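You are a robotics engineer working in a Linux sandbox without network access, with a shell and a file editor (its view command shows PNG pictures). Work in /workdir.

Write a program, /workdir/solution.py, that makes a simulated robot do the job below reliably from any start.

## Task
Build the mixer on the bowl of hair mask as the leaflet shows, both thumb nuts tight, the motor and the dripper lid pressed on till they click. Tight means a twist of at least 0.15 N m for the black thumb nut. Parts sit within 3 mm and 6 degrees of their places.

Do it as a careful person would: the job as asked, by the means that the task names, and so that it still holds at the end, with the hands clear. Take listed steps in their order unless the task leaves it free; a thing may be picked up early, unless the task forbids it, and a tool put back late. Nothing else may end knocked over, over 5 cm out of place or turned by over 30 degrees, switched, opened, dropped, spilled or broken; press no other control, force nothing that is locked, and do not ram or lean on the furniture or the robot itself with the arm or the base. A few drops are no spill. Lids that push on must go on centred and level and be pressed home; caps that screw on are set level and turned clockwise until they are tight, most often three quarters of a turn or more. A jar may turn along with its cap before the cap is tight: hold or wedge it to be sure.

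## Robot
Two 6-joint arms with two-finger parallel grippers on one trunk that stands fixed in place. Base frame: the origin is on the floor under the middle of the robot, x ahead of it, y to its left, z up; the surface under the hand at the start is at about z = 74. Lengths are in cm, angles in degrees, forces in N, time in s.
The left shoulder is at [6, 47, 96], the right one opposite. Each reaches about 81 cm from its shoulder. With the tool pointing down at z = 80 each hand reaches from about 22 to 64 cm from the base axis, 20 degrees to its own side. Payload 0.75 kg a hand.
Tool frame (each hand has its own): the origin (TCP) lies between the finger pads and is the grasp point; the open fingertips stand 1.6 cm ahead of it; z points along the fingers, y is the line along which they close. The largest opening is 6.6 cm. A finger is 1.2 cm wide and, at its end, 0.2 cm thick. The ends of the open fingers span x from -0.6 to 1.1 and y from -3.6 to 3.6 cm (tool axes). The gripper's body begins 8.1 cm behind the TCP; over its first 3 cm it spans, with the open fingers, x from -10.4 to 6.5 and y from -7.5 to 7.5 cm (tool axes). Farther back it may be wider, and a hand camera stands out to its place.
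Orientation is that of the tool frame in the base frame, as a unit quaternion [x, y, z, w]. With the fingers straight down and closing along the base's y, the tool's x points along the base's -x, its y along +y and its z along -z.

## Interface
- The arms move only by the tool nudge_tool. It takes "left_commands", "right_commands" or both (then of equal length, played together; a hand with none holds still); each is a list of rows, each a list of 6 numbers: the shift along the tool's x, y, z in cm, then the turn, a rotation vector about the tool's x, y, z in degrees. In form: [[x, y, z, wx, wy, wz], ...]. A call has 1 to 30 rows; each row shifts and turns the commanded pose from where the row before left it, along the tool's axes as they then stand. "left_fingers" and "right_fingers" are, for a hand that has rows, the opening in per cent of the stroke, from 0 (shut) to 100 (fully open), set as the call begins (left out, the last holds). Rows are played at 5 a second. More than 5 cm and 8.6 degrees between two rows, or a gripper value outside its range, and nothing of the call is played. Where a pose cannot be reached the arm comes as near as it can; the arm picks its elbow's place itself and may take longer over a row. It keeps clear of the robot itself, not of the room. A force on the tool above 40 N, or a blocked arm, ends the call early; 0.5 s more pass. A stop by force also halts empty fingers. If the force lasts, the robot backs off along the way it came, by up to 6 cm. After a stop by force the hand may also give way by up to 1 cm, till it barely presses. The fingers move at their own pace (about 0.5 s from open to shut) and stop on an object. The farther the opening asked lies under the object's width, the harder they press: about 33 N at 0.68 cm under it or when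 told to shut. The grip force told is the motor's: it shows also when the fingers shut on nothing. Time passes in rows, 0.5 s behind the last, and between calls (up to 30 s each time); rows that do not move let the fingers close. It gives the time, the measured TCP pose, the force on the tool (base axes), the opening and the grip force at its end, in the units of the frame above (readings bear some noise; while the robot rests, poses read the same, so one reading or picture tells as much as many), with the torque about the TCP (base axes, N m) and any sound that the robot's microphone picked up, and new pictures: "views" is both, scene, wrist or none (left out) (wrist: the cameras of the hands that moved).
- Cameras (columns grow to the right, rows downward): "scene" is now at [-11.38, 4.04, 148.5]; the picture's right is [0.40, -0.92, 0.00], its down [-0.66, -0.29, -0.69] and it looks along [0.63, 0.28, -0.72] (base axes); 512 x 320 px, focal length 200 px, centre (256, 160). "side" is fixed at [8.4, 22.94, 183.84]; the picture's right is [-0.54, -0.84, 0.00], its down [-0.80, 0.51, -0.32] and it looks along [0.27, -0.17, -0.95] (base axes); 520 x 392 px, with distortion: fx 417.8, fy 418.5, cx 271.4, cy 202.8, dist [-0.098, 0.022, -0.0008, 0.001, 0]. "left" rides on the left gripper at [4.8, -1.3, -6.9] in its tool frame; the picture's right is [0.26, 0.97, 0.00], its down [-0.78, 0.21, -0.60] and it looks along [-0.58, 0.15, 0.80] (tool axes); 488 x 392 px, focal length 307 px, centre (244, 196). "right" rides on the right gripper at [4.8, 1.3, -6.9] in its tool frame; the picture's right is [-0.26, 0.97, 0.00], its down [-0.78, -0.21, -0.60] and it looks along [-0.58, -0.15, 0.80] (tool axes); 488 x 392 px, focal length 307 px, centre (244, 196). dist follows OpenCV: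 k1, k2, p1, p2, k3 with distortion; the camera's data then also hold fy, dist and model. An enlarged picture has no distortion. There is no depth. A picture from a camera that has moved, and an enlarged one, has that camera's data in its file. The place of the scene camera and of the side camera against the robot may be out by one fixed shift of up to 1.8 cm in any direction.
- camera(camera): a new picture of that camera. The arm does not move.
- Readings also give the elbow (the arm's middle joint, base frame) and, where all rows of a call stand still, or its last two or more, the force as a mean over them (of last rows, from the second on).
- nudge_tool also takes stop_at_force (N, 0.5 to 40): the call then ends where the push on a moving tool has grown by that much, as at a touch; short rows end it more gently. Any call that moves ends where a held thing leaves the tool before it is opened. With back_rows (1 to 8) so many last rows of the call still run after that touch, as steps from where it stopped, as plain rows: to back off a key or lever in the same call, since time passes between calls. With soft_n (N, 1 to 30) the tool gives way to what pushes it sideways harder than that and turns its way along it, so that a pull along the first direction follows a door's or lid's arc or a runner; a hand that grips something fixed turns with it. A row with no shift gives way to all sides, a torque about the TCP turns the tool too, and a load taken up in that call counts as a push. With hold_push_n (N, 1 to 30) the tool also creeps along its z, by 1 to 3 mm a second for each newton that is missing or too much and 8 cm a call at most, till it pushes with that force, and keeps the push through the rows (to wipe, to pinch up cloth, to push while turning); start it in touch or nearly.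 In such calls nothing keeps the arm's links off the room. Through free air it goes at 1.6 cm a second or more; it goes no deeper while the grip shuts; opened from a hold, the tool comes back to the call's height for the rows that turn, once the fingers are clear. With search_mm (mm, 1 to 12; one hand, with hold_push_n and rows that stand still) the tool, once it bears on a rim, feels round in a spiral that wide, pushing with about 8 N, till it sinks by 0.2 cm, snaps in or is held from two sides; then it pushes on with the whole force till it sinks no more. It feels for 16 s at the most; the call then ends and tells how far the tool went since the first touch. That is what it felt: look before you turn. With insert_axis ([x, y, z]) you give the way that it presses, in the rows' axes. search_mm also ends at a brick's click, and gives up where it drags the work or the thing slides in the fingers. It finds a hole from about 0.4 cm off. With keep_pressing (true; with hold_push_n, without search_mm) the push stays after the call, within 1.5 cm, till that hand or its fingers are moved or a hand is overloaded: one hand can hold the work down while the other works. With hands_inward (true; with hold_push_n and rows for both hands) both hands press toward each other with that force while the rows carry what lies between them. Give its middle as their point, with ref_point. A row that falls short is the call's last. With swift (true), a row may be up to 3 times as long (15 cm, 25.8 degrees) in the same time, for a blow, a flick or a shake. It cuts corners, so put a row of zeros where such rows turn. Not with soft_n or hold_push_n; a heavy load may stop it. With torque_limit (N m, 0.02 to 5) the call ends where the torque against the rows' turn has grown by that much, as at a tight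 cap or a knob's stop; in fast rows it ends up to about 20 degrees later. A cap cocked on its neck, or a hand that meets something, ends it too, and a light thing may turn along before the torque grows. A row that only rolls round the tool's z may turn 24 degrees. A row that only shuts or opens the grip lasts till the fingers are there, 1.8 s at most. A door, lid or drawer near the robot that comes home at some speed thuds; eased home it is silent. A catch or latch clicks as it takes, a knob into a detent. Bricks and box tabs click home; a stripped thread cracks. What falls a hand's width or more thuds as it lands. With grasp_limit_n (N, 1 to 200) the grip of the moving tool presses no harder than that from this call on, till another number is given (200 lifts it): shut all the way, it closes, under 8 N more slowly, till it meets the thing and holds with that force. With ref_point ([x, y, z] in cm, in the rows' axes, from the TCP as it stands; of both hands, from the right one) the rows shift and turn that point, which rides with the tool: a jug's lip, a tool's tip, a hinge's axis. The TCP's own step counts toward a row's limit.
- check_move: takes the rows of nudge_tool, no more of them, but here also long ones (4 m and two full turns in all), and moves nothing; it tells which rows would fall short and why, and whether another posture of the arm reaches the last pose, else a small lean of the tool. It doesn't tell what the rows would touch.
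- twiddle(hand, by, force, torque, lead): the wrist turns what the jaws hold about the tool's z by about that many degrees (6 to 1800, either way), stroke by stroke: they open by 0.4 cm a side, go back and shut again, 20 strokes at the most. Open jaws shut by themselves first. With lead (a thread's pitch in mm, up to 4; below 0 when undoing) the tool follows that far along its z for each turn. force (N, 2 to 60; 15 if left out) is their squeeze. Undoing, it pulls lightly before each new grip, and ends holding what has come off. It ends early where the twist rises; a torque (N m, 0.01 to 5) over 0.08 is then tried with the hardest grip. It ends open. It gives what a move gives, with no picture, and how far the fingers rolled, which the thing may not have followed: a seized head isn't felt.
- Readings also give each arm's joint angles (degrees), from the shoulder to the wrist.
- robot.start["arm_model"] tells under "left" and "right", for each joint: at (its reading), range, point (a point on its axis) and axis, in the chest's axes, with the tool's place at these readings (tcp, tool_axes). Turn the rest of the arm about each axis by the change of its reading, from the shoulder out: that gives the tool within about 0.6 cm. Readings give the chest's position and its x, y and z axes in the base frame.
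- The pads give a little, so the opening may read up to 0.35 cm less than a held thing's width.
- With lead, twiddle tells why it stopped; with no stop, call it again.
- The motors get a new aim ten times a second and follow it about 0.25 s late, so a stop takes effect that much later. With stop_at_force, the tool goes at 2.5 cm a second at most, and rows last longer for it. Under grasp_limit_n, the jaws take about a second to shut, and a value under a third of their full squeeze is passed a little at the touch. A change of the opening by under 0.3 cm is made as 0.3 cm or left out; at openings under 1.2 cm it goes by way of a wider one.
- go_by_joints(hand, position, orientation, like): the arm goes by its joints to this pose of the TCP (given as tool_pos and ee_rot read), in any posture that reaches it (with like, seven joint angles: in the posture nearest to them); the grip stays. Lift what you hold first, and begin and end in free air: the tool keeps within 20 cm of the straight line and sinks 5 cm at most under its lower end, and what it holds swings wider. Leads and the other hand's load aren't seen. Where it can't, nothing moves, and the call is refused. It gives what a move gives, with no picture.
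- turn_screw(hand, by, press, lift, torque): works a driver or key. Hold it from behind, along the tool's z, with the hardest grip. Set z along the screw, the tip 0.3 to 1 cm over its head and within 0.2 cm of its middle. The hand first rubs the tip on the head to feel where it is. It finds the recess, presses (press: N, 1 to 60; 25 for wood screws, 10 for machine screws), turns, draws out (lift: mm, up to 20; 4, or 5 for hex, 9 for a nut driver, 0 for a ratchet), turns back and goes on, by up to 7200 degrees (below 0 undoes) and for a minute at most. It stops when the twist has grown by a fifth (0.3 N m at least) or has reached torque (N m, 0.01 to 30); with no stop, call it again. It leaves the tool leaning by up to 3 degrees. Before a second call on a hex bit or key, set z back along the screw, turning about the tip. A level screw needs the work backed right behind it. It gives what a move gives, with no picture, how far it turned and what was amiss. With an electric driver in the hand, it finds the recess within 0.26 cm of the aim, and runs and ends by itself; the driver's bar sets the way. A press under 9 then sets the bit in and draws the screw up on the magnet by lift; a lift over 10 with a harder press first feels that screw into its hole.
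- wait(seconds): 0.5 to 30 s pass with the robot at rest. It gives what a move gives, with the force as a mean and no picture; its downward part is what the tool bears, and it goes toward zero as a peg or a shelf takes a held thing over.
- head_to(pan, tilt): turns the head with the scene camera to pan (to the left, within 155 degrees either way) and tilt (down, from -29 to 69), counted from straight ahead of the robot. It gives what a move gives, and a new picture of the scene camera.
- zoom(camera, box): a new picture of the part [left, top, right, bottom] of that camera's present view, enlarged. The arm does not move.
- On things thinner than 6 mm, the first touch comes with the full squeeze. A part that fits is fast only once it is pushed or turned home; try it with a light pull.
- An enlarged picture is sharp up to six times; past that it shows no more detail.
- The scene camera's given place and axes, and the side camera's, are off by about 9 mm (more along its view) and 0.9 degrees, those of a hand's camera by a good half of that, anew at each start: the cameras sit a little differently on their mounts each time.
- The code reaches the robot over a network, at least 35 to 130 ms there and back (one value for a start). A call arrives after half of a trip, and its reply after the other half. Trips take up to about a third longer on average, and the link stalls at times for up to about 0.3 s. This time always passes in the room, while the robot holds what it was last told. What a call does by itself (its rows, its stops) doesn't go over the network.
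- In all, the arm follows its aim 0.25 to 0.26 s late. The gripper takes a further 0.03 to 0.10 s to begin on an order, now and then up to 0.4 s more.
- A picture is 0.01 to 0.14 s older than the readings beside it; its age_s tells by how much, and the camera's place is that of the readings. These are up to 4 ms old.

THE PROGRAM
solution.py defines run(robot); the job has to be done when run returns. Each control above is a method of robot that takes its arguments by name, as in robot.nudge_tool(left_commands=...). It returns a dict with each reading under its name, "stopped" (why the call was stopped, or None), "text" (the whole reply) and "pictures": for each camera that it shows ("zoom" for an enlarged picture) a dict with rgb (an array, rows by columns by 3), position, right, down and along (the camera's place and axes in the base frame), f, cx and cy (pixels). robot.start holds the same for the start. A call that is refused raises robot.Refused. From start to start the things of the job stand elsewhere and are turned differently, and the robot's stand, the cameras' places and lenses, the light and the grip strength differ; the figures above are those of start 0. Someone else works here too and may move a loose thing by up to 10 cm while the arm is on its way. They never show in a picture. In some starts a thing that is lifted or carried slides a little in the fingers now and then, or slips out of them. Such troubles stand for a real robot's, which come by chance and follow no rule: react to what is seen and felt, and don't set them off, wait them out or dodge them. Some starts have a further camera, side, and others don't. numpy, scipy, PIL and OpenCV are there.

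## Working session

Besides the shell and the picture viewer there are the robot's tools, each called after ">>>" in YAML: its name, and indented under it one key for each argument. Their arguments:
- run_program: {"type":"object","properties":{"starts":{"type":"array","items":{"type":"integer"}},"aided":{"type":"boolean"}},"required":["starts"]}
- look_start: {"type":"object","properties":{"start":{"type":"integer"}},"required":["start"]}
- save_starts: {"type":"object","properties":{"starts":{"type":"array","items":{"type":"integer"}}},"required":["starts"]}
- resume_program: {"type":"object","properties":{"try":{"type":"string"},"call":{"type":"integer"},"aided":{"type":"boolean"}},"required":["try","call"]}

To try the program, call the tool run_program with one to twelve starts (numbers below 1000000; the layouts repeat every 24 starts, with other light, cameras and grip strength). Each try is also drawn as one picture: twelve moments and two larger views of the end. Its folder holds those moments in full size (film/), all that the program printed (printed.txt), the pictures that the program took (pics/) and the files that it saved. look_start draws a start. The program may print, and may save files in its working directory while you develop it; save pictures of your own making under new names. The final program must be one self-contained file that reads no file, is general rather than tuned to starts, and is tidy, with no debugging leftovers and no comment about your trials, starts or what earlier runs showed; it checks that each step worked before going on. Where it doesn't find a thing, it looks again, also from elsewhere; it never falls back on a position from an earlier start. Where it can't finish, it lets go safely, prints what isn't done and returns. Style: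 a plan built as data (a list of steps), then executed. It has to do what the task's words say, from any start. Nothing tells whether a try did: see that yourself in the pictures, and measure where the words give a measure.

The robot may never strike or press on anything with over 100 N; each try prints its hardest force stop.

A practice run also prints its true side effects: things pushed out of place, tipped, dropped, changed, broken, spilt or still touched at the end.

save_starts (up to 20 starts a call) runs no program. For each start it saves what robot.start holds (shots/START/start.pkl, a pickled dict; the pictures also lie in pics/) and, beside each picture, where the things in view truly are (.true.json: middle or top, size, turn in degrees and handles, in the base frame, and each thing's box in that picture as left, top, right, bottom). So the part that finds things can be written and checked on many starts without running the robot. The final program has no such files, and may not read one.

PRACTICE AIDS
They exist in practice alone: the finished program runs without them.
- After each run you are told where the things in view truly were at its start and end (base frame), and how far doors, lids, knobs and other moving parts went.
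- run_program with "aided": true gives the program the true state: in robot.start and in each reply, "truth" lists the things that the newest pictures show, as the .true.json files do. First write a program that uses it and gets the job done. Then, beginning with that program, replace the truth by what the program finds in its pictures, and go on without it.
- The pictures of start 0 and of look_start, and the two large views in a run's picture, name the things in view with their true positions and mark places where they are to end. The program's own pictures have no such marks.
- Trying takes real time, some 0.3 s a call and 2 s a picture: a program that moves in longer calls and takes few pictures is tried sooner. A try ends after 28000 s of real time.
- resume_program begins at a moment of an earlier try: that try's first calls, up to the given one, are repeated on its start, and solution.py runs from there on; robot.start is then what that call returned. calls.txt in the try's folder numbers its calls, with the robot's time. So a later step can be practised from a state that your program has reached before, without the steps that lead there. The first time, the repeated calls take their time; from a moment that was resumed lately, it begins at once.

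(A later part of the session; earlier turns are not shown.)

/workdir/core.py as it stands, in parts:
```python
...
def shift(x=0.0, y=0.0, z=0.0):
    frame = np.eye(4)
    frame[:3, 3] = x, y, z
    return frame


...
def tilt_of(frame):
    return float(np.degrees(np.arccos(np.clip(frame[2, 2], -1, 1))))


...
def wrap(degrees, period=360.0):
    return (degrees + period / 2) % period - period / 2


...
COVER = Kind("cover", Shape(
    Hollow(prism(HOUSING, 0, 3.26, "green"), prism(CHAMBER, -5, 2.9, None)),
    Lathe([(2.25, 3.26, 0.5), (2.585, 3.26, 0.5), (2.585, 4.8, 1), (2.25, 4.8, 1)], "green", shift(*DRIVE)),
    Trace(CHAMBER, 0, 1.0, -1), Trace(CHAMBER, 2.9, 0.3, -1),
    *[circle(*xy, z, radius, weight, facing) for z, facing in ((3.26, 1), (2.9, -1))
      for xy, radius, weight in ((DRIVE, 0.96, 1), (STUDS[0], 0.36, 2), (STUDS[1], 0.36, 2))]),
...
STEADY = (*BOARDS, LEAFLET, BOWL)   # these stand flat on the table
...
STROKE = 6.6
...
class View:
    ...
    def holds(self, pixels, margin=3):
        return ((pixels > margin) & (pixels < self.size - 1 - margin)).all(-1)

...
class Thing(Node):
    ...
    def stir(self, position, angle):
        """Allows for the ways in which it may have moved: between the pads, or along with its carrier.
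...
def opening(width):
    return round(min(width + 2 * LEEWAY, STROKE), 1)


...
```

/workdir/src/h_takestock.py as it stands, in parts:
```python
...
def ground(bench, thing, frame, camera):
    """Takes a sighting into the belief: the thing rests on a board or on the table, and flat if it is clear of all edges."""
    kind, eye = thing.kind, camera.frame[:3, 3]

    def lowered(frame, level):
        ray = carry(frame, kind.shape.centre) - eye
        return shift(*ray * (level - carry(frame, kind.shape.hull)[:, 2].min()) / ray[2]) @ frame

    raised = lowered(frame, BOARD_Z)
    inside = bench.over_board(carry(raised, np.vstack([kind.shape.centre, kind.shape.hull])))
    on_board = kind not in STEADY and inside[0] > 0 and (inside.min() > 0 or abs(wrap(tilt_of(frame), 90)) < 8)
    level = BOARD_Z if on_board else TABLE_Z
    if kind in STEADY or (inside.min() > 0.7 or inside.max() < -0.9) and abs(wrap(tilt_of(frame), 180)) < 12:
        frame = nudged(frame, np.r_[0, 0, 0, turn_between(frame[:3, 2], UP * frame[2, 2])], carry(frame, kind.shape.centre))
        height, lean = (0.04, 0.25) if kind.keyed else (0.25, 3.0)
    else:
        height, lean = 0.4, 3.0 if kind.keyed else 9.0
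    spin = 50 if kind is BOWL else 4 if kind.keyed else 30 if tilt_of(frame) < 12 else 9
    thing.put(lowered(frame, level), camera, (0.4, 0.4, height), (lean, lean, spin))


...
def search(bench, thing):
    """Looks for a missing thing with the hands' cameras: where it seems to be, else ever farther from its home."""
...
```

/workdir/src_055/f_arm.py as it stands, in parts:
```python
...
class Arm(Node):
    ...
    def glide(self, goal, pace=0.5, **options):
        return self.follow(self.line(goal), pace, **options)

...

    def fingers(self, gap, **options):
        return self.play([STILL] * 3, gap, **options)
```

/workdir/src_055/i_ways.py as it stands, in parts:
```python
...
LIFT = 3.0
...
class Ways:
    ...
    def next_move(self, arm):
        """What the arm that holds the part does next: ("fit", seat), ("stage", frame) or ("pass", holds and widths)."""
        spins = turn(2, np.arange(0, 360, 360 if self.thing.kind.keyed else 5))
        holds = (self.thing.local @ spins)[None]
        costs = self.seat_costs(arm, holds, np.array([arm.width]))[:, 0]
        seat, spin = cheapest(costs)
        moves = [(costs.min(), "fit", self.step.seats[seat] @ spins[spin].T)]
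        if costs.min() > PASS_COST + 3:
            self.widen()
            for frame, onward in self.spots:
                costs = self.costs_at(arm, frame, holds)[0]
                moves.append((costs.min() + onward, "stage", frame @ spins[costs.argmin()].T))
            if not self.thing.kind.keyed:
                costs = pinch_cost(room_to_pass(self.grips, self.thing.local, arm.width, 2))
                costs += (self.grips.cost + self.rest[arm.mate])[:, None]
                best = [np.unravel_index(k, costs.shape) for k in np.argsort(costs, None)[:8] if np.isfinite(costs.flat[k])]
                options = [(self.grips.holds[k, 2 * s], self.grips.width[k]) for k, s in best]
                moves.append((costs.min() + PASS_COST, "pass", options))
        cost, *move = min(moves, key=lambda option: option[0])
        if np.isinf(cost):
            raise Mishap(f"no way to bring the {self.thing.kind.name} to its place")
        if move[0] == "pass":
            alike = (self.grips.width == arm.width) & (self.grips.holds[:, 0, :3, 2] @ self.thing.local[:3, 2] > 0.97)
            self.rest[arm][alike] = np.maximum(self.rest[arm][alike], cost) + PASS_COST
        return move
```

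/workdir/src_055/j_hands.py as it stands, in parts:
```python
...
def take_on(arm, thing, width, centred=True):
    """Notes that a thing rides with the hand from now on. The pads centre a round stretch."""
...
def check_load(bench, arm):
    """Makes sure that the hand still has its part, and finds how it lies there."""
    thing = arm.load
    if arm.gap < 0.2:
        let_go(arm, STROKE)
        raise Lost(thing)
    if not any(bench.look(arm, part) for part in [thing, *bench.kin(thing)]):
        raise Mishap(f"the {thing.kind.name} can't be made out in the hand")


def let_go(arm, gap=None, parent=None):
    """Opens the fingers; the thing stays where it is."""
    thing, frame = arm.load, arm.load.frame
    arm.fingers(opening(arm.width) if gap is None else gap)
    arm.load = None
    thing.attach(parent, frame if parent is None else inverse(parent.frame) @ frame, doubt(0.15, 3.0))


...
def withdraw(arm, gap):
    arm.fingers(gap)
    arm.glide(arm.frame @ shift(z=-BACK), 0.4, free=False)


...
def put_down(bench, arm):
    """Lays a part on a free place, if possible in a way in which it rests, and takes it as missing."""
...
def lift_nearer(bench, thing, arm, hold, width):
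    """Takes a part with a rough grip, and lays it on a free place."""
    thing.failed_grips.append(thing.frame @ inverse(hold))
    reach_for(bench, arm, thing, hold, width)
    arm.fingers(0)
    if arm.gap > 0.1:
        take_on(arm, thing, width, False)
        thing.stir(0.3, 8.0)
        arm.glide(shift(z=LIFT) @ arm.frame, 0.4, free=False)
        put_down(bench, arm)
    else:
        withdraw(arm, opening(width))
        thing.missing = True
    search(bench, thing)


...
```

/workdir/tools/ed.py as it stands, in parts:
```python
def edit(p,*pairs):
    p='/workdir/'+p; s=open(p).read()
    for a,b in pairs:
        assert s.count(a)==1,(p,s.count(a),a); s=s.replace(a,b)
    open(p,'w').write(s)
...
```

```bash
cd /workdir && cat src/k_fit.py; cat tools/res.sh tools/over.py tools/replay.py tools/mis.sh; cat dev_wrapper.py
```

```text
# ---------------------------------------------------------------- fitting a part

PROBES = np.vstack([ring(0.12, 4, 45), ring(0.22, 8), ring(0.34, 8, 22)])
STEP_DOWN = 0.45
PLAINLY = 0.3       # the score of a match that leaves no doubt
THREAD = 0.72       # how far above its seat a nut takes the thread
PITCH = 0.1
NUT_DEPTH = TIP + 0.6
NUT_GAP = 3.4
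SWING = 156.0       # how far the hand rolls to either side in a stroke
SNUG = 0.12         # readings of the twist (N m), which hold some friction too
TIGHT = 0.25
WELL_TIGHT = 0.33
PLAY = 12.0         # how far the lid can turn either way on the bowl
DRAGGED = (-11.0, -9.0)   # and where a tight nut leaves it


def seat_error(thing, seat):
    """How far a part is from a frame in the room: sideways, upward and in angle."""
    miss = inverse(seat) @ thing.frame
    return length(miss[:2, 3]), float(miss[2, 3]), max(tilt_of(miss), abs(yaw_of(miss)) * thing.kind.keyed)


def check_seat(bench, arm, thing, proud=0.0):
    """Makes sure that a part sits where it belongs, or at most so much higher."""
    def sits():
        aside, above, angle = seat_error(thing, thing.parent.frame @ thing.seat)
        return aside < 0.5 and above < proud + 0.3 and angle < 6

    bench.look(arm, thing.parent, [other for other in bench.kin(thing.parent) if other is not thing])
    if (bench.look(arm, thing) or 0) < PLAINLY or not sits():
        bench.inspect(arm, thing, 2, PLAINLY)
        if not sits():
            raise Mishap(f"the {thing.kind.name} does not sit right")


class Descent:
    """The way of a held part down on to its seat."""

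    def __init__(self, bench, arm, step, base, seat):
        self.bench, self.arm, self.step, self.base, self.seat = bench, arm, step, base, seat
        self.thing, self.aside = arm.load, np.zeros(2)

    def __enter__(self):
        self.bench.park(self.arm.mate)
        self.bench.travel(self.arm, self.arm.solve(self.tool(self.step.entry + 2)))
        return self

    def __exit__(self, *_):
        """A part that is still in the hand is drawn straight up and clear."""
        if self.arm.load and self.height < self.step.entry + 0.5:
            self.arm.glide(shift(z=self.step.entry + 1.2 - self.height) @ self.arm.frame, 0.2, free=False)

    def tool(self, height):
        place = self.base.frame @ self.seat @ shift(z=height)
        if self.step.guide:
            shaft = self.bench.fitted[self.step.guide].frame
            top = carry(shaft, (0, 0, min(carry(inverse(shaft), place[:3, 3])[2], BEATER.shape.hull[:, 2].max())))
            place = shift(*(top - place[:3, 3])[:2] * np.clip((height - 0.6) / (self.step.entry - 1.2), 0, 1)) @ place
        return shift(*self.aside) @ place @ inverse(self.thing.local)

    @property
    def height(self):
        return seat_error(self.thing, self.base.frame @ self.seat)[1]

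    def hover(self, height, within=0.04):
        self.arm.glide(self.tool(height))
        self.arm.settle(self.tool(height), self.thing.local[:3, 3], within)

    def line_up(self):
        bench, arm = self.bench, self.arm
        self.hover(self.step.entry + 2.0, 0.1)
        check_load(bench, arm)
        if bench.look(arm, self.base, bench.kin(self.base)) == 0:
            raise Lost(self.base)
        if np.isinf(strain(arm.solve(self.tool(0)))) or length(difference(self.tool(self.step.entry + 2.0), arm.frame)[:3]) > 2:
            raise Mishap(f"the {self.thing.kind.name} is not over its place")
        self.hover(self.step.entry + 0.3)

    def sink(self, height):
        """Goes down toward a height, and tells whether the way was free."""
        stopped = self.arm.glide(self.tool(height), 0.15, free=False)
        return not stopped and self.height - height < (0.25 if self.arm.push > 5.5 else 0.8)

    def feel_down(self, end=0.0):
        """Lowers the part step by step. Where it is held up, lifts it a little and tries again a hair to the side."""
        probes, aim = list(PROBES), self.height
        while self.height > end + 0.15:
            aim = max(min(aim, self.height) - STEP_DOWN, min(end - 0.2, aim - 0.15))
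            if not self.sink(aim):
                aim = self.height
                if aim < max(end + 0.28, self.step.slides):
                    break
                self.arm.glide(self.tool(aim + 0.3), 0.3, free=False)
                if not probes:
                    raise Mishap(f"the {self.thing.kind.name} does not go on")
                self.aside = probes.pop(0)
                self.arm.settle(self.tool(aim + 0.2), self.thing.local[:3, 3], 0.04, 2)

    def check_entered(self, play):
        """Makes sure that the part has found its way, and has not just given way in the fingers."""
        check_load(self.bench, self.arm)
        self.bench.look(self.arm, self.base, self.bench.kin(self.base))
        aside, _, angle = seat_error(self.thing, self.base.frame @ self.seat)
        if aside > play or angle > 12:
            raise Mishap(f"the {self.thing.kind.name} has missed its place")

    def release(self):
        self.arm.glide(self.tool(self.height), 0.2, free=False)
        height = self.height
        let_go(self.arm, parent=self.base)
        self.thing.local = shift(z=-max(height, 0) * 0.7 - min(height, 0)) @ self.thing.local
        self.thing.loosen((0, 0, 0.4 * max(height, 0)), 0)
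        self.arm.glide(self.arm.frame @ shift(z=-BACK), 0.4, free=False)


def lay(descent):
    descent.line_up()
    if descent.step.slides:
        descent.feel_down(descent.step.entry - 1.5)
        descent.check_entered(0.5)
    descent.feel_down()
    descent.sink(max(descent.height - 0.55, -0.25))
    descent.release()


def press_till_click(arm, tool, point, forces):
    """Presses down harder and harder, unless the fingers slip. Tells whether a click was heard."""
    def clicked():
        return "snap" in arm.heard or "click" in arm.heard

    for force in forces:
        if clicked() or arm.frame[2, 3] < tool[2, 3] - 0.6 or arm.press(tool, -UP, force, point):
            break
    return clicked()


def snap_on(descent):
    arm, thing = descent.arm, descent.thing
    descent.line_up()
    arm.heard = ""
    descent.feel_down(0.12)
    thing.clicked = press_till_click(arm, descent.tool(0.1), thing.local[:3, 3], (10, 15, 19, 23, 26, 29))
    descent.release()


def press_home(bench, step):
    """Presses a part that has not clicked yet with the fingertips, from above."""
    thing = bench.fitted[step.base]
    if not thing.clicked:
        bench.inspect(bench.left, thing)
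        gap, top = thing.kind.face
        holds = np.array([shift(0.34 + 0.5 * np.sign(pitch), 0, TIP + 0.3) @ turn(1, 180 + pitch) @ shift(z=-top) @ SPINS
                          for pitch in (0, 12, -12, 24, -24)])
        arm, hold, width = easiest(bench, thing, Grips(holds, np.full(5, gap - 2 * LEEWAY), np.array([0, 0.3, 0.3, 0.8, 0.8])))
        reach_for(bench, arm, thing, hold, width)
        arm.heard, tool = "", arm.frame @ shift(z=0.3)
        thing.clicked = press_till_click(arm, tool, (0, 0, TIP), (8, 20, 26, 30, 33, 36, 40, 45))
        arm.glide(tool @ shift(z=-BACK), 0.3, free=False)
        check_seat(bench, arm, thing)
        if not thing.clicked:
            raise Mishap(f"no click of the {thing.kind.name} was heard")


def holds_nut(arm):
    return 1.6 < arm.gap < 2.5


def tighten(arm):
    """Bears down and turns on in small steps while the twist grows. Gives the greatest mean of two readings in a row."""
    last, twists = 0.0, [0.0]
    while arm.rolled < SWING + 8 and twists[-1] < WELL_TIGHT and (len(twists) < 7 or max(twists[-4:]) > max(twists[:-4]) + 0.03):
        onward = linkage(arm.mirror, arm.aim)[-1] @ shift(z=np.clip((11 - arm.push) / 35, -0.1, 0.2)) @ turn(2, 3)
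        if arm.send([postures(arm.mirror, onward)], rest=4) or not holds_nut(arm):
            break
        twists.append((last + arm.twist) / 2)
        last = arm.twist
    return max(twists)


def over_nut(arm, nut, height):
    """The posture in which the hand takes a nut on its stud, rolled back for a stroke."""
    joints = arm.solve(nut.parent.frame @ nut.seat @ shift(z=height + NUT_DEPTH) @ turn(1, 180))
    return np.r_[joints[:5], -arm.mirror * SWING]


def stroke(arm, tool, height, snug=False):
    """Turns a nut as far as the wrist goes, or till it resists. Gives its new height and the twist."""
    arm.press(tool, -UP, 7, PAD)
    twist = tighten(arm) if snug else 0.0
    for _ in range(12):
        if twist < SNUG and holds_nut(arm) and arm.rolled < SWING - 5:
            stopped = arm.roll(SWING - arm.rolled, 24 if height > 0.3 else 7, torque_limit=0.1)
            twist = tighten(arm) if holds_nut(arm) and (stopped or arm.twist > SNUG) else 0.0
    return max(height - PITCH * (arm.rolled + SWING) / 360, 0), twist


def leave_nut(arm, nut, lid, height):
    """Eases off and opens the fingers. They stay round the nut, with their tips clear of the cover."""
    nut.attach(lid, nut.seat @ shift(z=height), doubt((0.02, 0.02, 0.2), 1.0))
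    lid.loosen((0.08, 0.08, 0.01), (0.1, 0.1, 2.5))
    arm.send([arm.lead(arm.joints)], 0.5, 2, gap=NUT_GAP)
    sunk = arm.tool_at(over_nut(arm, nut, height))[2, 3] - arm.frame[2, 3]
    if sunk > 0.1:
        arm.glide(shift(z=sunk + 0.1) @ arm.frame, 0.3, free=False)


def start_nut(descent):
    """Sets a nut on its stud and gives it a first turn. From then on it must not be lifted: the lid would come along."""
    arm, nut = descent.arm, descent.thing
    descent.seat = descent.seat @ turn(2, SWING + arm.rolled)
    arm.roll(-SWING - arm.rolled)
    descent.line_up()
    descent.sink(THREAD - 0.1)
    try:
        descent.check_entered(0.25)
    except Mishap:
        arm.roll(-10)   # it may have caught the thread all the same
        raise
    tool, arm.load = descent.tool(THREAD), None
    nut.attach(descent.base, inverse(descent.base.frame) @ nut.frame, doubt(0.1, 2.0))
    height, _ = stroke(arm, tool, THREAD)
    leave_nut(arm, nut, descent.base, height)
    nut.loosen((0.1, 0.1, 0.2), 2.0)
    withdraw(arm, NUT_GAP)


def tighten_nut(bench, step):
    """Runs a nut down its stud stroke by stroke, and turns it tight."""
    nut, lid, twist, enough = bench.fitted[step.base], bench.fitted["lid"], 0.0, TIGHT
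    arm = min(bench.arms, key=lambda arm: strain(over_nut(arm, nut, BACK)))
    bench.park(arm.mate)
    bench.travel(arm, over_nut(arm, nut, BACK), NUT_GAP)
    bench.look(arm, lid, bench.all(COVER))
    if not bench.look(arm, nut):
        bench.inspect(arm, nut)
        bench.travel(arm, over_nut(arm, nut, BACK), NUT_GAP)
    height = float(np.clip((nut.local - nut.seat)[2, 3], 0, THREAD))
    arm.glide(arm.tool_at(over_nut(arm, nut, height)), 0.3)
    for _ in range(14):
        tool = arm.tool_at(over_nut(arm, nut, height))
        arm.settle(tool, PAD, 0.08, 2)
        arm.fingers(0)
        if not holds_nut(arm):
            break
        height, twist = stroke(arm, tool, height, twist >= SNUG or height < 0.1)
        held = holds_nut(arm)
        leave_nut(arm, nut, lid, height)
        if twist >= enough or not held:
            break
        enough = max(enough - 0.015 * (twist >= SNUG), 0.2)
        arm.roll(-SWING - arm.rolled)
        bench.look(arm, nut, bench.all(COVER))
    withdraw(arm, NUT_GAP)
    nut.loosen((0.02, 0.02, 0.3), 0.1)
    lid.loosen((0.1, 0.1, 0.01), (0.1, 0.1, 3))
    check_seat(bench, arm, nut)
    bench.dragged = True
    if twist < enough:
        raise Mishap("the thumb nut does not get tight")


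def centre_bowl(lid, dragged):
    """The bowl is hard to see under its lid; takes it to be centred there, and turned within the lid's play."""
    bowl, belief, askew = lid.parent, lid.belief, yaw_of(inverse(lid.seat) @ lid.local)
    slip = turn(2, np.clip(askew, *DRAGGED if dragged else (-PLAY, PLAY)) - askew) @ shift(*-lid.local[:2, 3])
    bowl.local, lid.local = bowl.local @ inverse(slip), slip @ lid.local
    under, centring = np.zeros((Belief.SIZE, 6)), np.eye(Belief.SIZE)
    under[lid.slot], under[bowl.slot] = np.eye(6), -np.linalg.solve(bowl.own_motion(lid.centre), lid.own_motion(lid.centre))
    centring[:, lid.slot] -= under * (1, 1, 0, 0, 0, 0)
    belief.cov = centring @ belief.cov @ centring.T + under @ doubt((0.1, 0.1, 0), (0, 0, 0.5 + dragged)) @ under.T


def lid_askew(bench):
    """How far the lid is turned on the bowl. The bowl's own turn shows in the beaters' hubs, through the glass."""
    bowl, lid, cover, arm, seen = bench.bowl, bench.fitted["lid"], bench.fitted["cover"], bench.left, 0
    bench.inspect(arm, cover)
    centre_bowl(lid, bench.dragged)
    bench.dragged = False
    for _ in bench.tour(arm, carry(bowl.frame, 3 * UP), 26, 4, 22):
        view = bench.snap(arm, [lid])
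        for part in (cover, lid):
            bench.measure(arm.camera, view, part)
        view = bench.snap(arm, bench.all(BEATER))
        for beater in bench.all(BEATER):
            lean = turn_between(UP, carry(lid.local @ inverse(lid.seat) @ beater.seat, 8 * UP) - carry(beater.seat, 1.5 * UP))
            upright = shift(*beater.seat[:3, 3]) @ turn(2, yaw_of(beater.local))
            beater.attach(bowl, nudged(upright, np.r_[0, 0, 0, lean], carry(upright, 1.5 * UP)), doubt((0.15, 0.15, 0.02), (2, 2, 30)))
            seen += bool(bench.measure(arm.camera, view, beater, 0.28))
        if seen >= 2:
            break
    return yaw_of(inverse(lid.seat) @ lid.local)


def square_lid(bench, step):
    """Tightening drags the lid round on the bowl; takes what stands on it and turns it back."""
    lid, handle = bench.fitted["lid"], bench.fitted[step.base]
    for attempt in range(4):
        askew = lid_askew(bench)
        if abs(askew) < (2.5 if handle.kind is COVER and attempt < 2 else 4):
            return
        if attempt < 3:
            arm, hold, width = easiest(bench, handle, grips_of(handle.kind))
            reach_for(bench, arm, handle, hold, width)
            arm.fingers(0)
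            goal = nudged(arm.frame, np.r_[0, 0, 0, 0, 0, -askew], lid.frame[:3, 3])
            arm.glide(goal, 0.1, free=False)
            arm.glide(goal)
            withdraw(arm, opening(width))
            lid.attach(bench.bowl, lid.seat, doubt((0.15, 0.15, 0.05), (0.3, 0.3, 3.0)))
    raise Mishap("the lid stays askew")


#!/bin/bash
# res.sh checkpoint [upto]
cat > /workdir/solution.py <<F
import sys; sys.path.insert(0,'/workdir')
from harness import *
def run(robot): resume(robot,'$1',${2:-None})
F
import sys; sys.path.insert(0,'/workdir/tools')
from replay import *
import replay
class Fake:
    def __init__(s,run,first):
        s.P=pictures(run); s.q=[k for k in sorted(s.P) if k>first]
        calls=[l.split() for l in open('/workdir/runs/%s/calls.txt'%run)]
        z=os.path.basename(s.P[s.q[0]]); n=int(z.split('_')[0])
        s.wide=max((f for f in glob.glob('/workdir/runs/%s/pics/*_scene.png'%run) if int(os.path.basename(f).split('_')[0])<n),key=lambda f:int(os.path.basename(f).split('_')[0]))
    def camera(s,camera): return {'pictures':{'scene':picture(s.wide)}}
    def zoom(s,camera,box): return {'pictures':{'zoom':picture(s.P[s.q.pop(0)])}}
def overview(b,run,first):
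    b.robot=Fake(run,first); return b.overview()
if __name__=='__main__':
    b=restore('/workdir/runs/054_start99/ck/beater 1.pkl')
    v=overview(b,'054_start99',5); w=overview(b,'054_start99',120)
    print(v.size,w.size)
    cv2.imwrite('/tmp/a.png',np.vstack([cv2.resize(x.rgb,(1400,int(1400*x.size[1]/x.size[0])),interpolation=cv2.INTER_AREA)[...,::-1] for x in (v,w)]))
"""Offline helpers: recorded pictures of a run by call number."""
import sys,os; sys.path.insert(0,'/workdir'); os.chdir('/tmp')
from harness import *
import harness
from PIL import Image
harness.log=lambda *a: print(*a)
def pictures(run):
    calls=[int(l.split()[0]) for l in open('/workdir/runs/%s/calls.txt'%run) if l.split()[-1]=='zoom']
    files=sorted(glob.glob('/workdir/runs/%s/pics/*_zoom.png'%run),key=lambda f:int(os.path.basename(f).split('_')[0]))
    return dict(zip(calls[::-1],files[::-1]))
def picture(f): return dict(json.load(open(f[:-3]+'json')),rgb=np.array(Image.open(f).convert('RGB')))
def feed(b,run,calls):
    P=pictures(run); q=list(calls)
    def snap(arm,things=(),most=5.0):
        p=picture(P[q.pop(0)]); arm.note_picture(p); return View(p,arm.camera.frame)
    b.snap=snap; b.tour=lambda arm,point,d,count,e=90: iter(range(count))
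#!/bin/bash
for d in /workdir/runs/$1_start*; do echo "== ${d##*_}: $(grep CHECKPOINT $d/log.txt | tail -1 | cut -c1-90)"; grep -e MISHAP -e Traceback $d/log.txt | sed 's/MISHAP //; s/is not where it was thought to be/LOST/; s/ the / /g' | awk '{n=$1; $1=""; if($0==p){c++} else {if(p)printf "%s%s%s;", pn, p, (c>1?" x"c:""); p=$0; pn=n; c=1}} END{printf "%s%s%s\n", pn, p, (c>1?" x"c:"")}' | cut -c1-${W:-900}; done
import sys; sys.path.insert(0,'/workdir')
from harness import *
def run(robot): core.run(Spy(robot))
```

```bash
cd /workdir && cat harness.py | head -170; grep -n "gap" runs/055_start108/log.txt | awk '{print}' | sed -n 1,5p | cut -c1-200
```

```text
"""Development wrappers: logging, overlays, checkpoints."""
import sys,os,time,pickle,io,json,glob
sys.path.insert(0,'/workdir')
import core
from core import *
np.set_printoptions(precision=2,suppress=True,linewidth=200)
KINDS={k.name:k for k in vars(core).values() if isinstance(k,Kind)}
TRUE={'mixer bowl':BOWL,'bowl lid':LID,'wire beater':BEATER,'grey bush':BUSH,'orange gear':ORANGE,'blue gear':BLUE,'gear cover':COVER,'black thumb nut':NUT,'cordless motor':MOTOR,'oil dripper':DRIPPER,'dripper lid':CAP,'red drip pin':PIN}
class S: n=0; robot=None; out=None; truth=[]; pic=0; save="runs" in os.getcwd(); t0=time.time()
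def log(*a):
    if S.out is None: S.out=open('log.txt','w')
    print("%4d"%S.n,*a,file=S.out,flush=True)
S.seen={}
import traceback
core.print=lambda *a: (log('MISHAP',*a),print(*a),isinstance(sys.exc_info()[1],(ValueError,LookupError)) and (log(traceback.format_exc()),print(traceback.format_exc())))
S.nuts=None
def watch(truth):
    lid=[t for t in truth if t['name']=='bowl lid']; nuts=[t for t in truth if t['name']=='black thumb nut' and 87.4<t['centre'][2]<87.75]
    if lid and nuts:
        now=[round(float(wrap(t['yaw']-lid[0]['yaw']))) for t in nuts]
        if S.nuts is None or len(now)!=len(S.nuts) or max(abs(wrap(a-b)) for a,b in zip(now,S.nuts))>1.5: log('    nuts on lid',now); S.nuts=now
    for t in truth:
        if t['name'] in ('cordless motor','mixer bowl','oil dripper','dripper lid','red drip pin','gear cover','bowl lid','blue gear'):
            o=S.seen.get(t['name'])
            if o is None or length(np.subtract(o['centre'],t['centre']))>0.25 or abs(wrap(o['yaw']-t['yaw']))>4:
                if o is not None and o['centre'][2]<79 and t['centre'][2]<79: log('  moved',t['name'],o['centre'],o['yaw'],'->',t['centre'],t['yaw'])
                S.seen[t['name']]=t
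class Spy:
    def __init__(s,robot): s.r=robot; s.start=robot.start; s.Refused=robot.Refused; S.robot=s
    def __getattr__(s,name):
        def f(**k):
            S.n+=1
            try: r=getattr(s.r,name)(**k)
            except s.Refused as e: log('REFUSED',name,str(e)[:200]); raise
            if r.get('truth'): S.truth=r['truth']+(S.truth if k.get('camera')=='scene' and name=='zoom' else []); watch(r['truth'])
            extra=[l for l in r['text'].split('\n') if l and not l.startswith(('left_','right_','left joints','right joints','time_s','chest','head pan','zoom','scene','picture','stops so far','taken'))]
            if r['stopped'] or (extra and name not in('zoom',)): log('   !',name,r['stopped'] or '',[e[:220] for e in extra if e!=r['stopped']])
            return r
        return f
def overlay(view,shape,frames,name):
    out=[view.outline(shape,T,500)[1] for T in frames]; px=np.vstack(out)
    if not len(px): return
    lo,hi=np.maximum(px.min(0)-25,0).astype(int),np.minimum(px.max(0)+25,view.size).astype(int)
    k=400/max(hi-lo); im=cv2.resize(view.rgb[lo[1]:hi[1],lo[0]:hi[0]],None,fx=k,fy=k,interpolation=cv2.INTER_CUBIC)
    im=(255*(im/255.)**0.75).astype(np.uint8)
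    for P,c in zip(out,[(255,0,255),(0,255,255)]):
        for p in P[::1 if c[0] else 3]:
            x,y=(p-lo+0.5)*k-0.5; cv2.circle(im,(int(x*8),int(y*8)),7,c,-1,cv2.LINE_AA,3)
    os.makedirs('m',exist_ok=True); cv2.imwrite('m/%04d_%s.jpg'%(S.n,name.replace(' ','')),im[::-1,::-1,::-1])
def true_of(thing):
    c=[t for t in S.truth if TRUE.get(t['name']) is thing.kind]
    return min(c,key=lambda t:length(thing.centre-t['centre'])) if c else None
def wrap_(owner,name,after=None,before=None):
    old=getattr(owner,name)
    def new(*a,**k):
        if before: before(*a,**k)
        r=old(*a,**k)
        if after: after(r,*a,**k)
        return r
    setattr(owner,name,new)
def on_match(fit,bench,view,kind,frame,unsure):
    d=difference(fit.frame,frame,kind.shape.centre)
    S.last='%s score %.2f seen %d step %s chi %.0f'%(kind.name,fit.score,fit.seen,d,d@np.linalg.solve(unsure,d))
    if kind.name=='fingers': log('  m',S.last)
    elif S.save: overlay(view,kind.shape,[fit.frame,frame],kind.name)
def on_measure(r,bench,camera,view,thing,*a):
    if r is None: return
    t=true_of(thing)
    log('  m' if r else '  m FAIL',getattr(camera.parent,'side','head')[0],S.last,*(['true',thing.centre-t['centre'],'tilt %.1f/%d'%(tilt_of(thing.frame),t['tilt'])] if t else []))
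wrap_(Bench,'match',on_match); wrap_(Bench,'measure',on_measure)
wrap_(Bench,'route',lambda r,b,arm,goal,gap=None: log(' travel',arm.side,goal.round(),'short %.1f'%r[1]))
wrap_(Arm,'settle',lambda r,arm,goal,point=(0,0,0),*a,**k: log('  settle',difference(arm.frame,goal,point)))
wrap_(Arm,'fingers',lambda r,arm,gap,**k: log('  fingers',arm.side,gap,'->',arm.gap,arm.reply[arm.side+'_grip_force']))
wrap_(core.Descent,'sink',lambda r,d,h: log('  sink to %.2f at %.2f'%(h,d.height),'aside',d.aside,'off',difference(d.arm.frame,d.tool(d.height),d.thing.local[:3,3]),'F',d.arm.reply[d.arm.side+'_force'],'gap',d.arm.gap))
def pitch(hold): return round(float(np.degrees(np.arctan2(-hold[0,2],-hold[2,2]))))
wrap_(core,'pick',before=lambda b,arm,thing,hold,width,lift: log('PICK',arm.side,thing.kind.name,'pitch',pitch(hold),'w',width,'at',thing.centre))
wrap_(core,'stage',before=lambda b,arm,frame: log('STAGE',arm.side,frame[:3,3]))
wrap_(core,'hand_over',before=lambda b,arm,o: log('PASS',arm.side,[pitch(h) for h,w in o]))
wrap_(core.Descent,'line_up',before=lambda d: log('FIT',d.arm.side,d.step.name,'pitch',pitch(d.arm.load.local)))
wrap_(core,'put_down',before=lambda b,arm: log('PUT DOWN',arm.side))
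wrap_(core,'follow_bowl',lambda r,b,v: log('FOLLOW BOWL',r,b.bowl.centre,'%.0f'%yaw_of(b.bowl.frame)))
wrap_(core,'search',before=lambda b,t: log('SEARCH',t.kind.name))
wrap_(core,'check_seat',lambda r,b,arm,t,*a: log('SEAT',t.kind.name,np.array(seat_error(t,t.parent.frame@t.seat))))
def on_look_for(r,b,camera,things,found):
    for thing in things:
        t=true_of(thing); sc=np.array([s.score for s in found if s.kind is thing.kind][:3])
        if thing.missing and len(things)>1 and camera is not b.head and not (sc>0.2).any(): continue
        log('  spot',thing.kind.name,*(['MISSING'] if thing.missing else [thing.centre,'tilt %d'%tilt_of(thing.frame)]+(['true',thing.centre-t['centre'],t['tilt']] if t else [])),sc)
wrap_(core,'look_for',on_look_for)
wrap_(core,'identify',lambda r,b,arm,t: log('IDENT',t.kind.name,t.centre,'tilt %d'%tilt_of(t.frame),*(['true',t.centre-true_of(t)['centre'],true_of(t)['tilt']] if true_of(t) else [])))
def yaws(): return [(t['name'],t['yaw']) for t in S.truth if t['name'] in('mixer bowl','bowl lid')]
wrap_(core,'lid_askew',lambda r,b,*a: log('ASKEW %.1f bowl %.1f lid %.1f'%(r,yaw_of(b.bowl.frame),yaw_of(b.fitted['lid'].frame)),yaws()))
wrap_(core,'hook_nearer',before=lambda b,t: log('HOOK',t.kind.name,t.centre))
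wrap_(core,'slide_way',lambda r,*a: log('SLIDE',r[:3,3]))
wrap_(core,'fetch_nearer',before=lambda b,t: log('FETCH NEARER',t.kind.name))
wrap_(core,'seat_error',lambda r,t,seat: log('  nut off',np.array(r)) if t.kind is NUT and t.parent in t.belief.nodes[:6] and r[1]<1 else 0)
def hook(step):
    act=step.action
    def action(b,s):
        log('STEP',s.name); act(b,s); b.done.add(s.name); checkpoint(b,s.name)
    step.action=action
for _s in PLAN: hook(_s)
def resume(robot,path,upto=None):
    robot=Spy(robot); b=restore('/workdir/runs/'+path+'.pkl'); log('undone',execute(b,PLAN[:upto])); return b
os.makedirs('m',exist_ok=True) if S.save else 0
class P(pickle.Pickler):
    def persistent_id(s,o):
        if isinstance(o,Kind): return o.name
        if isinstance(o,Spy): return 'robot'
class U(pickle.Unpickler):
    def persistent_load(s,i): return S.robot if i=='robot' else KINDS[i]
def checkpoint(bench,tag):
    os.makedirs('ck',exist_ok=True)
    for a in bench.arms: a.reply={k:v for k,v in a.reply.items() if k!='pictures'}
    with open('ck/%s.pkl'%tag,'wb') as f: P(f).dump((bench,S.n))
    log('CHECKPOINT',tag,'call',S.n,'real %.0f cpu %.0f'%(time.time()-S.t0,time.process_time()),'robot',bench.left.reply['time_s'])
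def restore(path):
    bench,S.n=U(open(path,'rb')).load(); vars(bench).setdefault('dragged','nut' in path.split('/')[-1])
    for a in bench.arms: a.droop=a.droop*(int(path.split('runs/')[1][:3])>44)
    return bench
def true_things(start):
    T={}
    for f in glob.glob('/workdir/shots/%d/pics/*.true.json'%start):
        for t in json.load(open(f))['things']: T[(t['name'],tuple(t['centre']))]=t
    return list(T.values())
def _before_follow(arm,path,*a,**k): S.f0=(arm.joints.copy(),arm.aim.copy(),arm.droop.copy())
def _after_follow(r,arm,path,pace=1.0,rest=1,free=True,**k):
    with open('servo.jsonl','a') as f: f.write(json.dumps(dict(n=S.n,side=arm.side,q0=S.f0[0].tolist(),a0=S.f0[1].tolist(),droop=S.f0[2].tolist(),path=np.array(path).tolist(),aim=arm.aim.tolist(),q=arm.joints.tolist(),free=free,pace=pace,rest=rest,load=arm.load.kind.name if arm.load else None,t=arm.reply['time_s'],stop=bool(r)))+'\n')
def rejoin(b,run,n):
    """Arms' state as it was after call n of a run."""
    S.n=n
    for a in b.arms: a.note(S.robot.start)
    for l in open('/workdir/runs/%s/servo.jsonl'%run):
        d=json.loads(l)
        if d['n']<=n:
            a=b.left if d['side']=='left' else b.right; a.aim=np.array(d['aim']); a.droop=np.array(d['droop'])
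def tr(*names): return [(t['name'][-5:],t['centre'],t['yaw'],t['tilt']) for t in S.truth if t['name'] in names and t['centre'][2]>78]
wrap_(Arm,'roll',lambda r,arm,d,*a,**k: log('  roll %.0f at %.0f T %.2f F %.0f'%(d,arm.rolled,arm.twist,arm.push),*tr('bowl lid','black thumb nut')) if d>0 else 0)
wrap_(Arm,'press',lambda r,arm,goal,way,force,*a,**k: log('  press',force,'F',arm.reply[arm.side+'_force'],'at',difference(arm.frame,goal)))
_t=core.tighten
def _tighten(arm):
    old=arm.play
    def play(*a,**k): r=old(*a,**k); log('   tighten at %.0f T %.2f F %.0f'%(arm.rolled,arm.twist,arm.push),*tr('bowl lid')); return r
    arm.play=play
    try: return _t(arm)
    finally: del arm.play
core.tighten=_tighten
def _nm(r,ways,arm):
    if r[0]!='fit' and abs(pitch(ways.thing.local))<ways.step.slant:
        sp=turn(2,np.arange(0,360,360 if ways.thing.kind.keyed else 5)); h=(ways.thing.local@sp)[None]
        j=arm.solve(ways.base.frame@ways.step.seats[0]@inverse(h[0])); k=strain(j).argmin()
        log('  NOFIT cost %.1f'%ways.seat_costs(arm,h,np.array([arm.width])).min(),'slant %.1f'%np.degrees(np.arccos(-h[0,0,2,2])),'q',j[k].round(),'strain %.1f'%strain(j[k]),h[0,0,:3,3])
wrap_(Ways,'next_move',_nm)
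wrap_(core,'put_away',before=lambda b,arm: log('PUT AWAY',arm.side))
594: 100   sink to 2.24 at 2.23 aside [0. 0.] off [-0.03  0.03 -0.    0.17  0.14 -0.09] F [2.1, -2.3, 4.7] gap 0.47
595: 101   sink to 1.78 at 1.76 aside [0. 0.] off [-0.07  0.03 -0.    0.03  0.06  0.01] F [2.3, -1.7, 3.9] gap 0.47
596: 102   sink to 1.31 at 1.24 aside [0. 0.] off [-0.08  0.05 -0.    0.17  0.14  0.15] F [1.6, -1.0, 4.6] gap 0.47
597: 103   sink to 0.79 at 0.71 aside [0. 0.] off [-0.03  0.01 -0.    0.02  0.06  0.14] F [2.3, -1.8, 4.1] gap 0.47
598: 104   sink to 0.26 at 0.21 aside [0. 0.] off [-0.03  0.02 -0.    0.13  0.03  0.1 ] F [2.5, -0.8, 3.9] gap 0.47
```

```bash
cd /workdir && cat src/e_belief.py; ls runs/055_start108/ck; cat tools/seg.sh
```

```text
# ---------------------------------------------------------------- what is known, and how well


def doubt(position, angle, axes=np.eye(3)):
    """Covariance of a frame that is good to so many cm and degrees along the given axes."""
    both = np.kron(np.eye(2), axes)
    return both @ np.diag(np.r_[np.broadcast_to(position, 3), np.broadcast_to(angle, 3)] ** 2.0) @ both.T


class Belief:
    """One Kalman filter over the arms' errors, the cameras' mounts and the places of all things."""

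    SIZE = 6 * (len(STOCK) + 7)

    def __init__(self):
        self.nodes, self.cov = [], np.zeros((self.SIZE, self.SIZE))

    def enrol(self, node):
        self.nodes.append(node)
        return slice(6 * len(self.nodes) - 6, 6 * len(self.nodes))

    def reset(self, node, spread):
        self.cov[node.slot] = self.cov[:, node.slot] = 0
        self.cov[node.slot, node.slot] = spread

    def state(self):
        return self.cov.copy(), [dict(vars(node)) for node in self.nodes]

    def go_back(self, state):
        """Returns to a state. The robot must have rested since."""
        self.cov = state[0]
        for node, figures in zip(self.nodes, state[1]):
            vars(node).update(figures)

    @contextmanager
    def trial(self):
        """Whatever is taken in within this block is forgotten afterwards."""
        before = self.state()
        yield
        self.go_back(before)

    def absorb(self, slopes, before, step, after):
        """Takes in that slopes @ state, known to within before, turned out to be step to within after."""
        gain = self.cov @ slopes.T @ np.linalg.inv(before)
        for node, change in zip(self.nodes, (gain @ step).reshape(-1, 6)):
            node.correct(change)
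        self.cov -= gain @ (before - after) @ gain.T
        self.cov = (self.cov + self.cov.T) / 2


class Node:
    """An uncertain frame that rides on its parent, or stands in the room."""

    def __init__(self, belief, parent, local, spread):
        self.belief, self.slot = belief, belief.enrol(self)
        self.attach(parent, local, spread)

    def attach(self, parent, local, spread):
        self.parent, self.local = parent, local
        self.belief.reset(self, spread)

    @property
    def frame(self):
        return self.local if self.parent is None else self.parent.frame @ self.local

    def loosen(self, position, angle):
        """Allows for an unseen movement; the figures are along the room's axes."""
        self.belief.cov[self.slot, self.slot] += doubt(position, angle, self.frame[:3, :3].T)

    def correct(self, change):
        self.local = self.local @ make_frame(rotation_of(change[3:]), change[:3])

    def own_motion(self, pivot):
        frame = self.frame
        axes = frame[:3, :3]
        return np.block([[axes, np.radians(cross(axes.T, pivot - frame[:3, 3])).T], [np.zeros((3, 3)), axes]])

    def motion(self, pivot):
        """How the body point at pivot shifts and turns with each figure of the belief."""
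        slopes = np.zeros((6, Belief.SIZE)) if self.parent is None else self.parent.motion(pivot)
        slopes[:, self.slot] = self.own_motion(pivot)
        return slopes


class Thing(Node):
    """A part, a board or the leaflet. While it is missing, it stays an obstacle where it was last seen."""

    def __init__(self, belief, kind):
        super().__init__(belief, None, shift(), doubt(1.0, 1.0))
        self.kind, self.missing, self.false_places, self.leads, self.failed_grips = kind, True, [], [], []
        self.seat, self.clicked, self.tries = None, False, 0

    def put(self, frame, camera, position, angle):
        """Sets it where a camera saw it on a known level, so that it shares that camera's error."""
        self.attach(None, frame, np.zeros((6, 6)))
        ray, slopes, cov = self.centre - camera.frame[:3, 3], camera.motion(self.centre), self.belief.cov
        slopes[:3] -= np.outer(ray / ray[2], slopes[2])
        slopes[3:5] = 0
        slopes = np.linalg.solve(self.own_motion(self.centre), slopes)
        shared = slopes @ cov
        cov[self.slot], cov[:, self.slot], cov[self.slot, self.slot] = shared, shared.T, shared @ slopes.T
        self.loosen(position, angle)
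        self.missing = False

    def stir(self, position, angle):
        """Allows for the ways in which it may have moved: between the pads, or along with its carrier.

        Parts that are small or have a twin tell too little to show that the whole mixer has moved far."""
        if isinstance(self.parent, Arm):
            back = inverse(self.local)
            lever = np.block([[np.eye(3), np.radians(cross(np.eye(3), -carry(back, PAD))).T], [np.zeros((3, 3)), np.eye(3)]])
            spread = doubt(position * np.array([1, 0.4, 1]), angle * np.array([0.6, 1, 0.6]), back[:3, :3])
            self.belief.cov[self.slot, self.slot] += lever @ spread @ lever.T
        elif self.parent is None:
            self.loosen(position * np.array([1, 1, 0.15]), angle * np.array([0.05, 0.05, 1]))
        else:
            play = 1.0 if self.kind is LID else 0.3
            lean = 0.6 * angle if self.kind is DRIPPER and angle > 4 else 0.1 * min(angle, 4.0)
            self.loosen(min(position, 0.3) * np.array([play, play, 0.2]), (lean, lean, 0.5 * min(angle, 4.0)))
            if STOCK.count(self.kind) > 1 or self.kind is DRIPPER:
                position, angle = min(position, 0.3), min(angle, 4.0)
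            self.parent.stir(*(position, angle) if self.parent.parent or position > 0.5 else (0.1 * position, 0.03 * angle))

    @property
    def out_of_pads(self):
        """Whether it counts as held, though the fingers would not touch it."""
        if not isinstance(self.parent, Arm):
            return False
        pads = PAD + np.outer((0.5, -0.5), (0, self.parent.gap, 0))
        return self.kind.shape.distance(carry(inverse(self.local), pads)).max() > 0.9

    @property
    def root(self):
        return self.parent.root if isinstance(self.parent, Thing) else self

    @property
    def body(self):
        return self.kind.shape, self.frame

    @property
    def screen(self):
        """The body as it hides others; a board must not hide the foot of what stands on it."""
        return self.kind.shape, shift(z=-0.6 * (self.kind in BOARDS)) @ self.frame

    @property
    def centre(self):
        return carry(self.frame, self.kind.shape.centre)


beater 1.pkl
beater 2.pkl
blue gear.pkl
bowl within reach, with the beaters out of its way.pkl
bowl within reach.pkl
bush 1.pkl
bush 2.pkl
lid.pkl
orange gear 1.pkl
orange gear 2.pkl
pins in the bowl.pkl
survey of the bench.pkl
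#!/bin/bash
# seg.sh run start from to
grep -v -e "m fingers" -e "stops so far" /workdir/runs/$1_start$2/log.txt | awk -v a=$3 -v b=$4 '$1>=a && $1<=b' | cut -c1-${W:-170}
```

```bash
cd /workdir && grep -h "fingers .* 0 ->" runs/05[345]_start*/log.txt | awk '{print $6}' | sort -n | awk '$1<0.45' | uniq -c; grep "fingers .* 0 ->" runs/055_start108/log.txt | awk '$6<0.4' | head -20; W=150 tools/seg.sh 055 108 429 470 | grep -v "  m " | head -60
```

```text
     16 0.0
      1 0.27
      1 0.28
      7 0.29
      1 0.3
      6 0.31
      1 0.32
      1 0.38
      4 0.39
      1 0.41
      2 0.43
      7 0.44
 450   fingers left 0 -> 0.0 18.3
 429 SEAT blue gear [0.02 0.03 0.19]
 429 CHECKPOINT blue gear call 429 real 1637 cpu 204 robot 763.7
 429 STEP cover
 429  travel left [33. 25. 68.  1. 87. -1.] short -0.2
 431  travel left [-20. -15. 100.   0.  85.  -1.] short -0.5
 432  travel right [ 43.  43.  56.  -4.  68. -75.] short -0.3
 435  travel right [  64.   43.   68.  -54.   58. -120.] short -0.0
 437 IDENT cover [51.91 -1.52 77.04] tilt 7 true [0.31 0.28 0.04] 7
 437 PICK left cover pitch 30 w 5.17 at [51.91 -1.52 77.04]
 437  travel right [ -5. -15. 100.   0.  85. -90.] short -0.2
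 438  travel left [ 42.  50.  63.  15.  33. -18.] short -0.2
 444   settle [ 0.06  0.03  0.02 -0.24  0.16  0.  ]
 446   moved cordless motor [37.5, -20.8, 77.0] 126.0 -> [37.5, -20.8, 77.0] -166.0
 446   fingers left 0 -> 5.12 33.3
 447   moved cordless motor [37.5, -20.8, 77.0] -166.0 -> [37.5, -20.8, 77.0] -160.0
 448  travel left [ 34.  17.  95. -22.  45.  42.] short -0.2
 449    ! nudge_tool stopped in row 11 (left hand): the held thing left the tool; the commanded pose is now the measured one []
 449 MISHAP cover: the left arm was stopped on its way
 450   fingers left 0 -> 0.0 18.3
 451   fingers left 6.2 -> 6.17 0.0
 452  travel left [-20. -15. 100.   0.  85.  38.] short -0.5
 466 FOLLOW BOWL False [49.77 19.61 78.45] 0
 466   spot motor [ 38.01 -20.63  77.06] tilt 89 true [0.51 0.17 0.06] 90 [0.7  0.7  0.39]
 466   spot dripper [ 69.61 -14.99  75.83] tilt 66 true [0.21 0.31 0.13] 68 [0.52 0.52 0.4 ]
 466   spot dripper lid [ 51.36 -23.24  75.55] tilt 0 true [0.46 0.26 0.05] 0 [0.66 0.66 0.5 ]
 466   spot thumb nut [63.48 -7.37 75.8 ] tilt 0 true [0.28 0.23 0.  ] 0 [0.58 0.57 0.37]
 466   spot thumb nut [ 69.96 -28.63  75.  ] tilt 180 true [0.36 0.37 0.  ] 180 [0.5  0.49 0.49]
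 466   spot cover [66.59 34.21 77.05] tilt 6 true [0.89 0.21 0.65] 173 [0.4  0.22 0.18]
 466 STEP cover
 466  travel left [36. 27. 64.  1. 89. 32.] short -0.5
 468  travel left [10. 38. 64. 10. 66. 33.] short -0.3
```

```bash
cd /workdir && cat tools/ed.py && python3 - <<'E'
import sys; sys.path.insert(0,'tools')
from ed import *
edit('src/h_takestock.py',
("""    if kind in STEADY or (inside.min() > 0.7 or inside.max() < -0.9) and abs(wrap(tilt_of(frame), 180)) < 12:
""","""    lies_flat = abs(wrap(tilt_of(frame), 360 if kind.keyed else 180)) < 12
    if kind in STEADY or (inside.min() > 0.7 or inside.max() < -0.9) and lies_flat:
"""))
edit('src/f_arm.py',
("""    def fingers(self, gap, **options):
""","""    @property
    def shut_on_nothing(self):
        return self.gap < 0.035

    def fingers(self, gap, **options):
"""))
edit('src/j_hands.py',
("""    if arm.gap < 0.2:
        let_go(arm, STROKE)""","""    if arm.shut_on_nothing:
        let_go(arm, STROKE)"""),
('''    """Takes a part with a rough grip, and lays it on a free place."""''','''    """Takes a part with a rough grip, and lays it on a free place. An upturned cover is kept for the other hand."""'''),
("""    if arm.gap > 0.1:
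        take_on(arm, thing, width, False)
        thing.stir(0.3, 8.0)
        arm.glide(shift(z=LIFT) @ arm.frame, 0.4, free=False)
        put_down(bench, arm)
    else:
        withdraw(arm, opening(width))
        thing.missing = True
    search(bench, thing)
""","""    if arm.shut_on_nothing:
        withdraw(arm, opening(width))
        thing.missing = True
    else:
        take_on(arm, thing, width, False)
        thing.stir(0.3, 8.0)
        arm.glide(shift(z=LIFT) @ arm.frame, 0.4, free=False)
        if thing.kind is COVER and tilt_of(thing.frame) > 90:
            check_load(bench, arm)
            return
        put_down(bench, arm)
    search(bench, thing)
"""))
edit('src/m_job.py',("            if arm.gap < 0.2:\n","            if arm.shut_on_nothing:\n"))
edit('src/i_ways.py',("            if not self.thing.kind.keyed:\n","            if not self.thing.kind.keyed or holds[0, 0, 2, 2] > 0:\n"))
E
python3 tools/build.py && python3 tools/lint.py; cat /tmp/t8.py
```

```text
def edit(p,*pairs):
    p='/workdir/'+p; s=open(p).read()
    for a,b in pairs:
        assert s.count(a)==1,(p,s.count(a),a); s=s.replace(a,b)
    open(p,'w').write(s)
def between(p,a,b,new):
    p='/workdir/'+p; s=open(p).read(); i=s.index(a); j=s.index(b,i) if b else len(s)
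    open(p,'w').write(s[:i]+new+s[j:])
unused run
local unused survey step
local unused find_pins step
local unused draw_bowl_near step
undefined set()
lines 2926 {120: 72, 130: 1, 140: 0, 145: 0, 150: 0}
import sys; sys.path.insert(0,'/workdir/tools')
from replay import *
run='055_start108'
b=restore('/workdir/runs/%s/ck/blue gear.pkl'%run)
P=pictures(run); ims=[]
for c in (470,471,473):
    feed(b,run,[c]); v=b.snap(b.left); v.screens=[b.left.body]
    r=sightings(v,COVER,[np.array([65.7,34,76])],2.0)
    for s in r[:4]: print(c,carry(s.frame,COVER.shape.centre),'tilt %.0f'%tilt_of(s.frame),'%.3f'%s.score)
    f=fit_edges(v,COVER.shape,r[0].frame,np.linalg.inv(doubt(1,10)),(6,4,2)); print(f.score)
    im=cv2.resize(v.rgb,None,fx=2,fy=2,interpolation=cv2.INTER_CUBIC); im=(255*(im/255.)**0.6).astype(np.uint8)
    for p in v.outline(COVER.shape,f.frame,400)[1]: cv2.circle(im,(int((p[0]*2+.5)*8),int((p[1]*2+.5)*8)),8,(255,0,255),-1,cv2.LINE_AA,3)
    ims.append(im)
cv2.imwrite('/workdir/v/a.png',np.hstack(ims[1:])[...,::-1])
```

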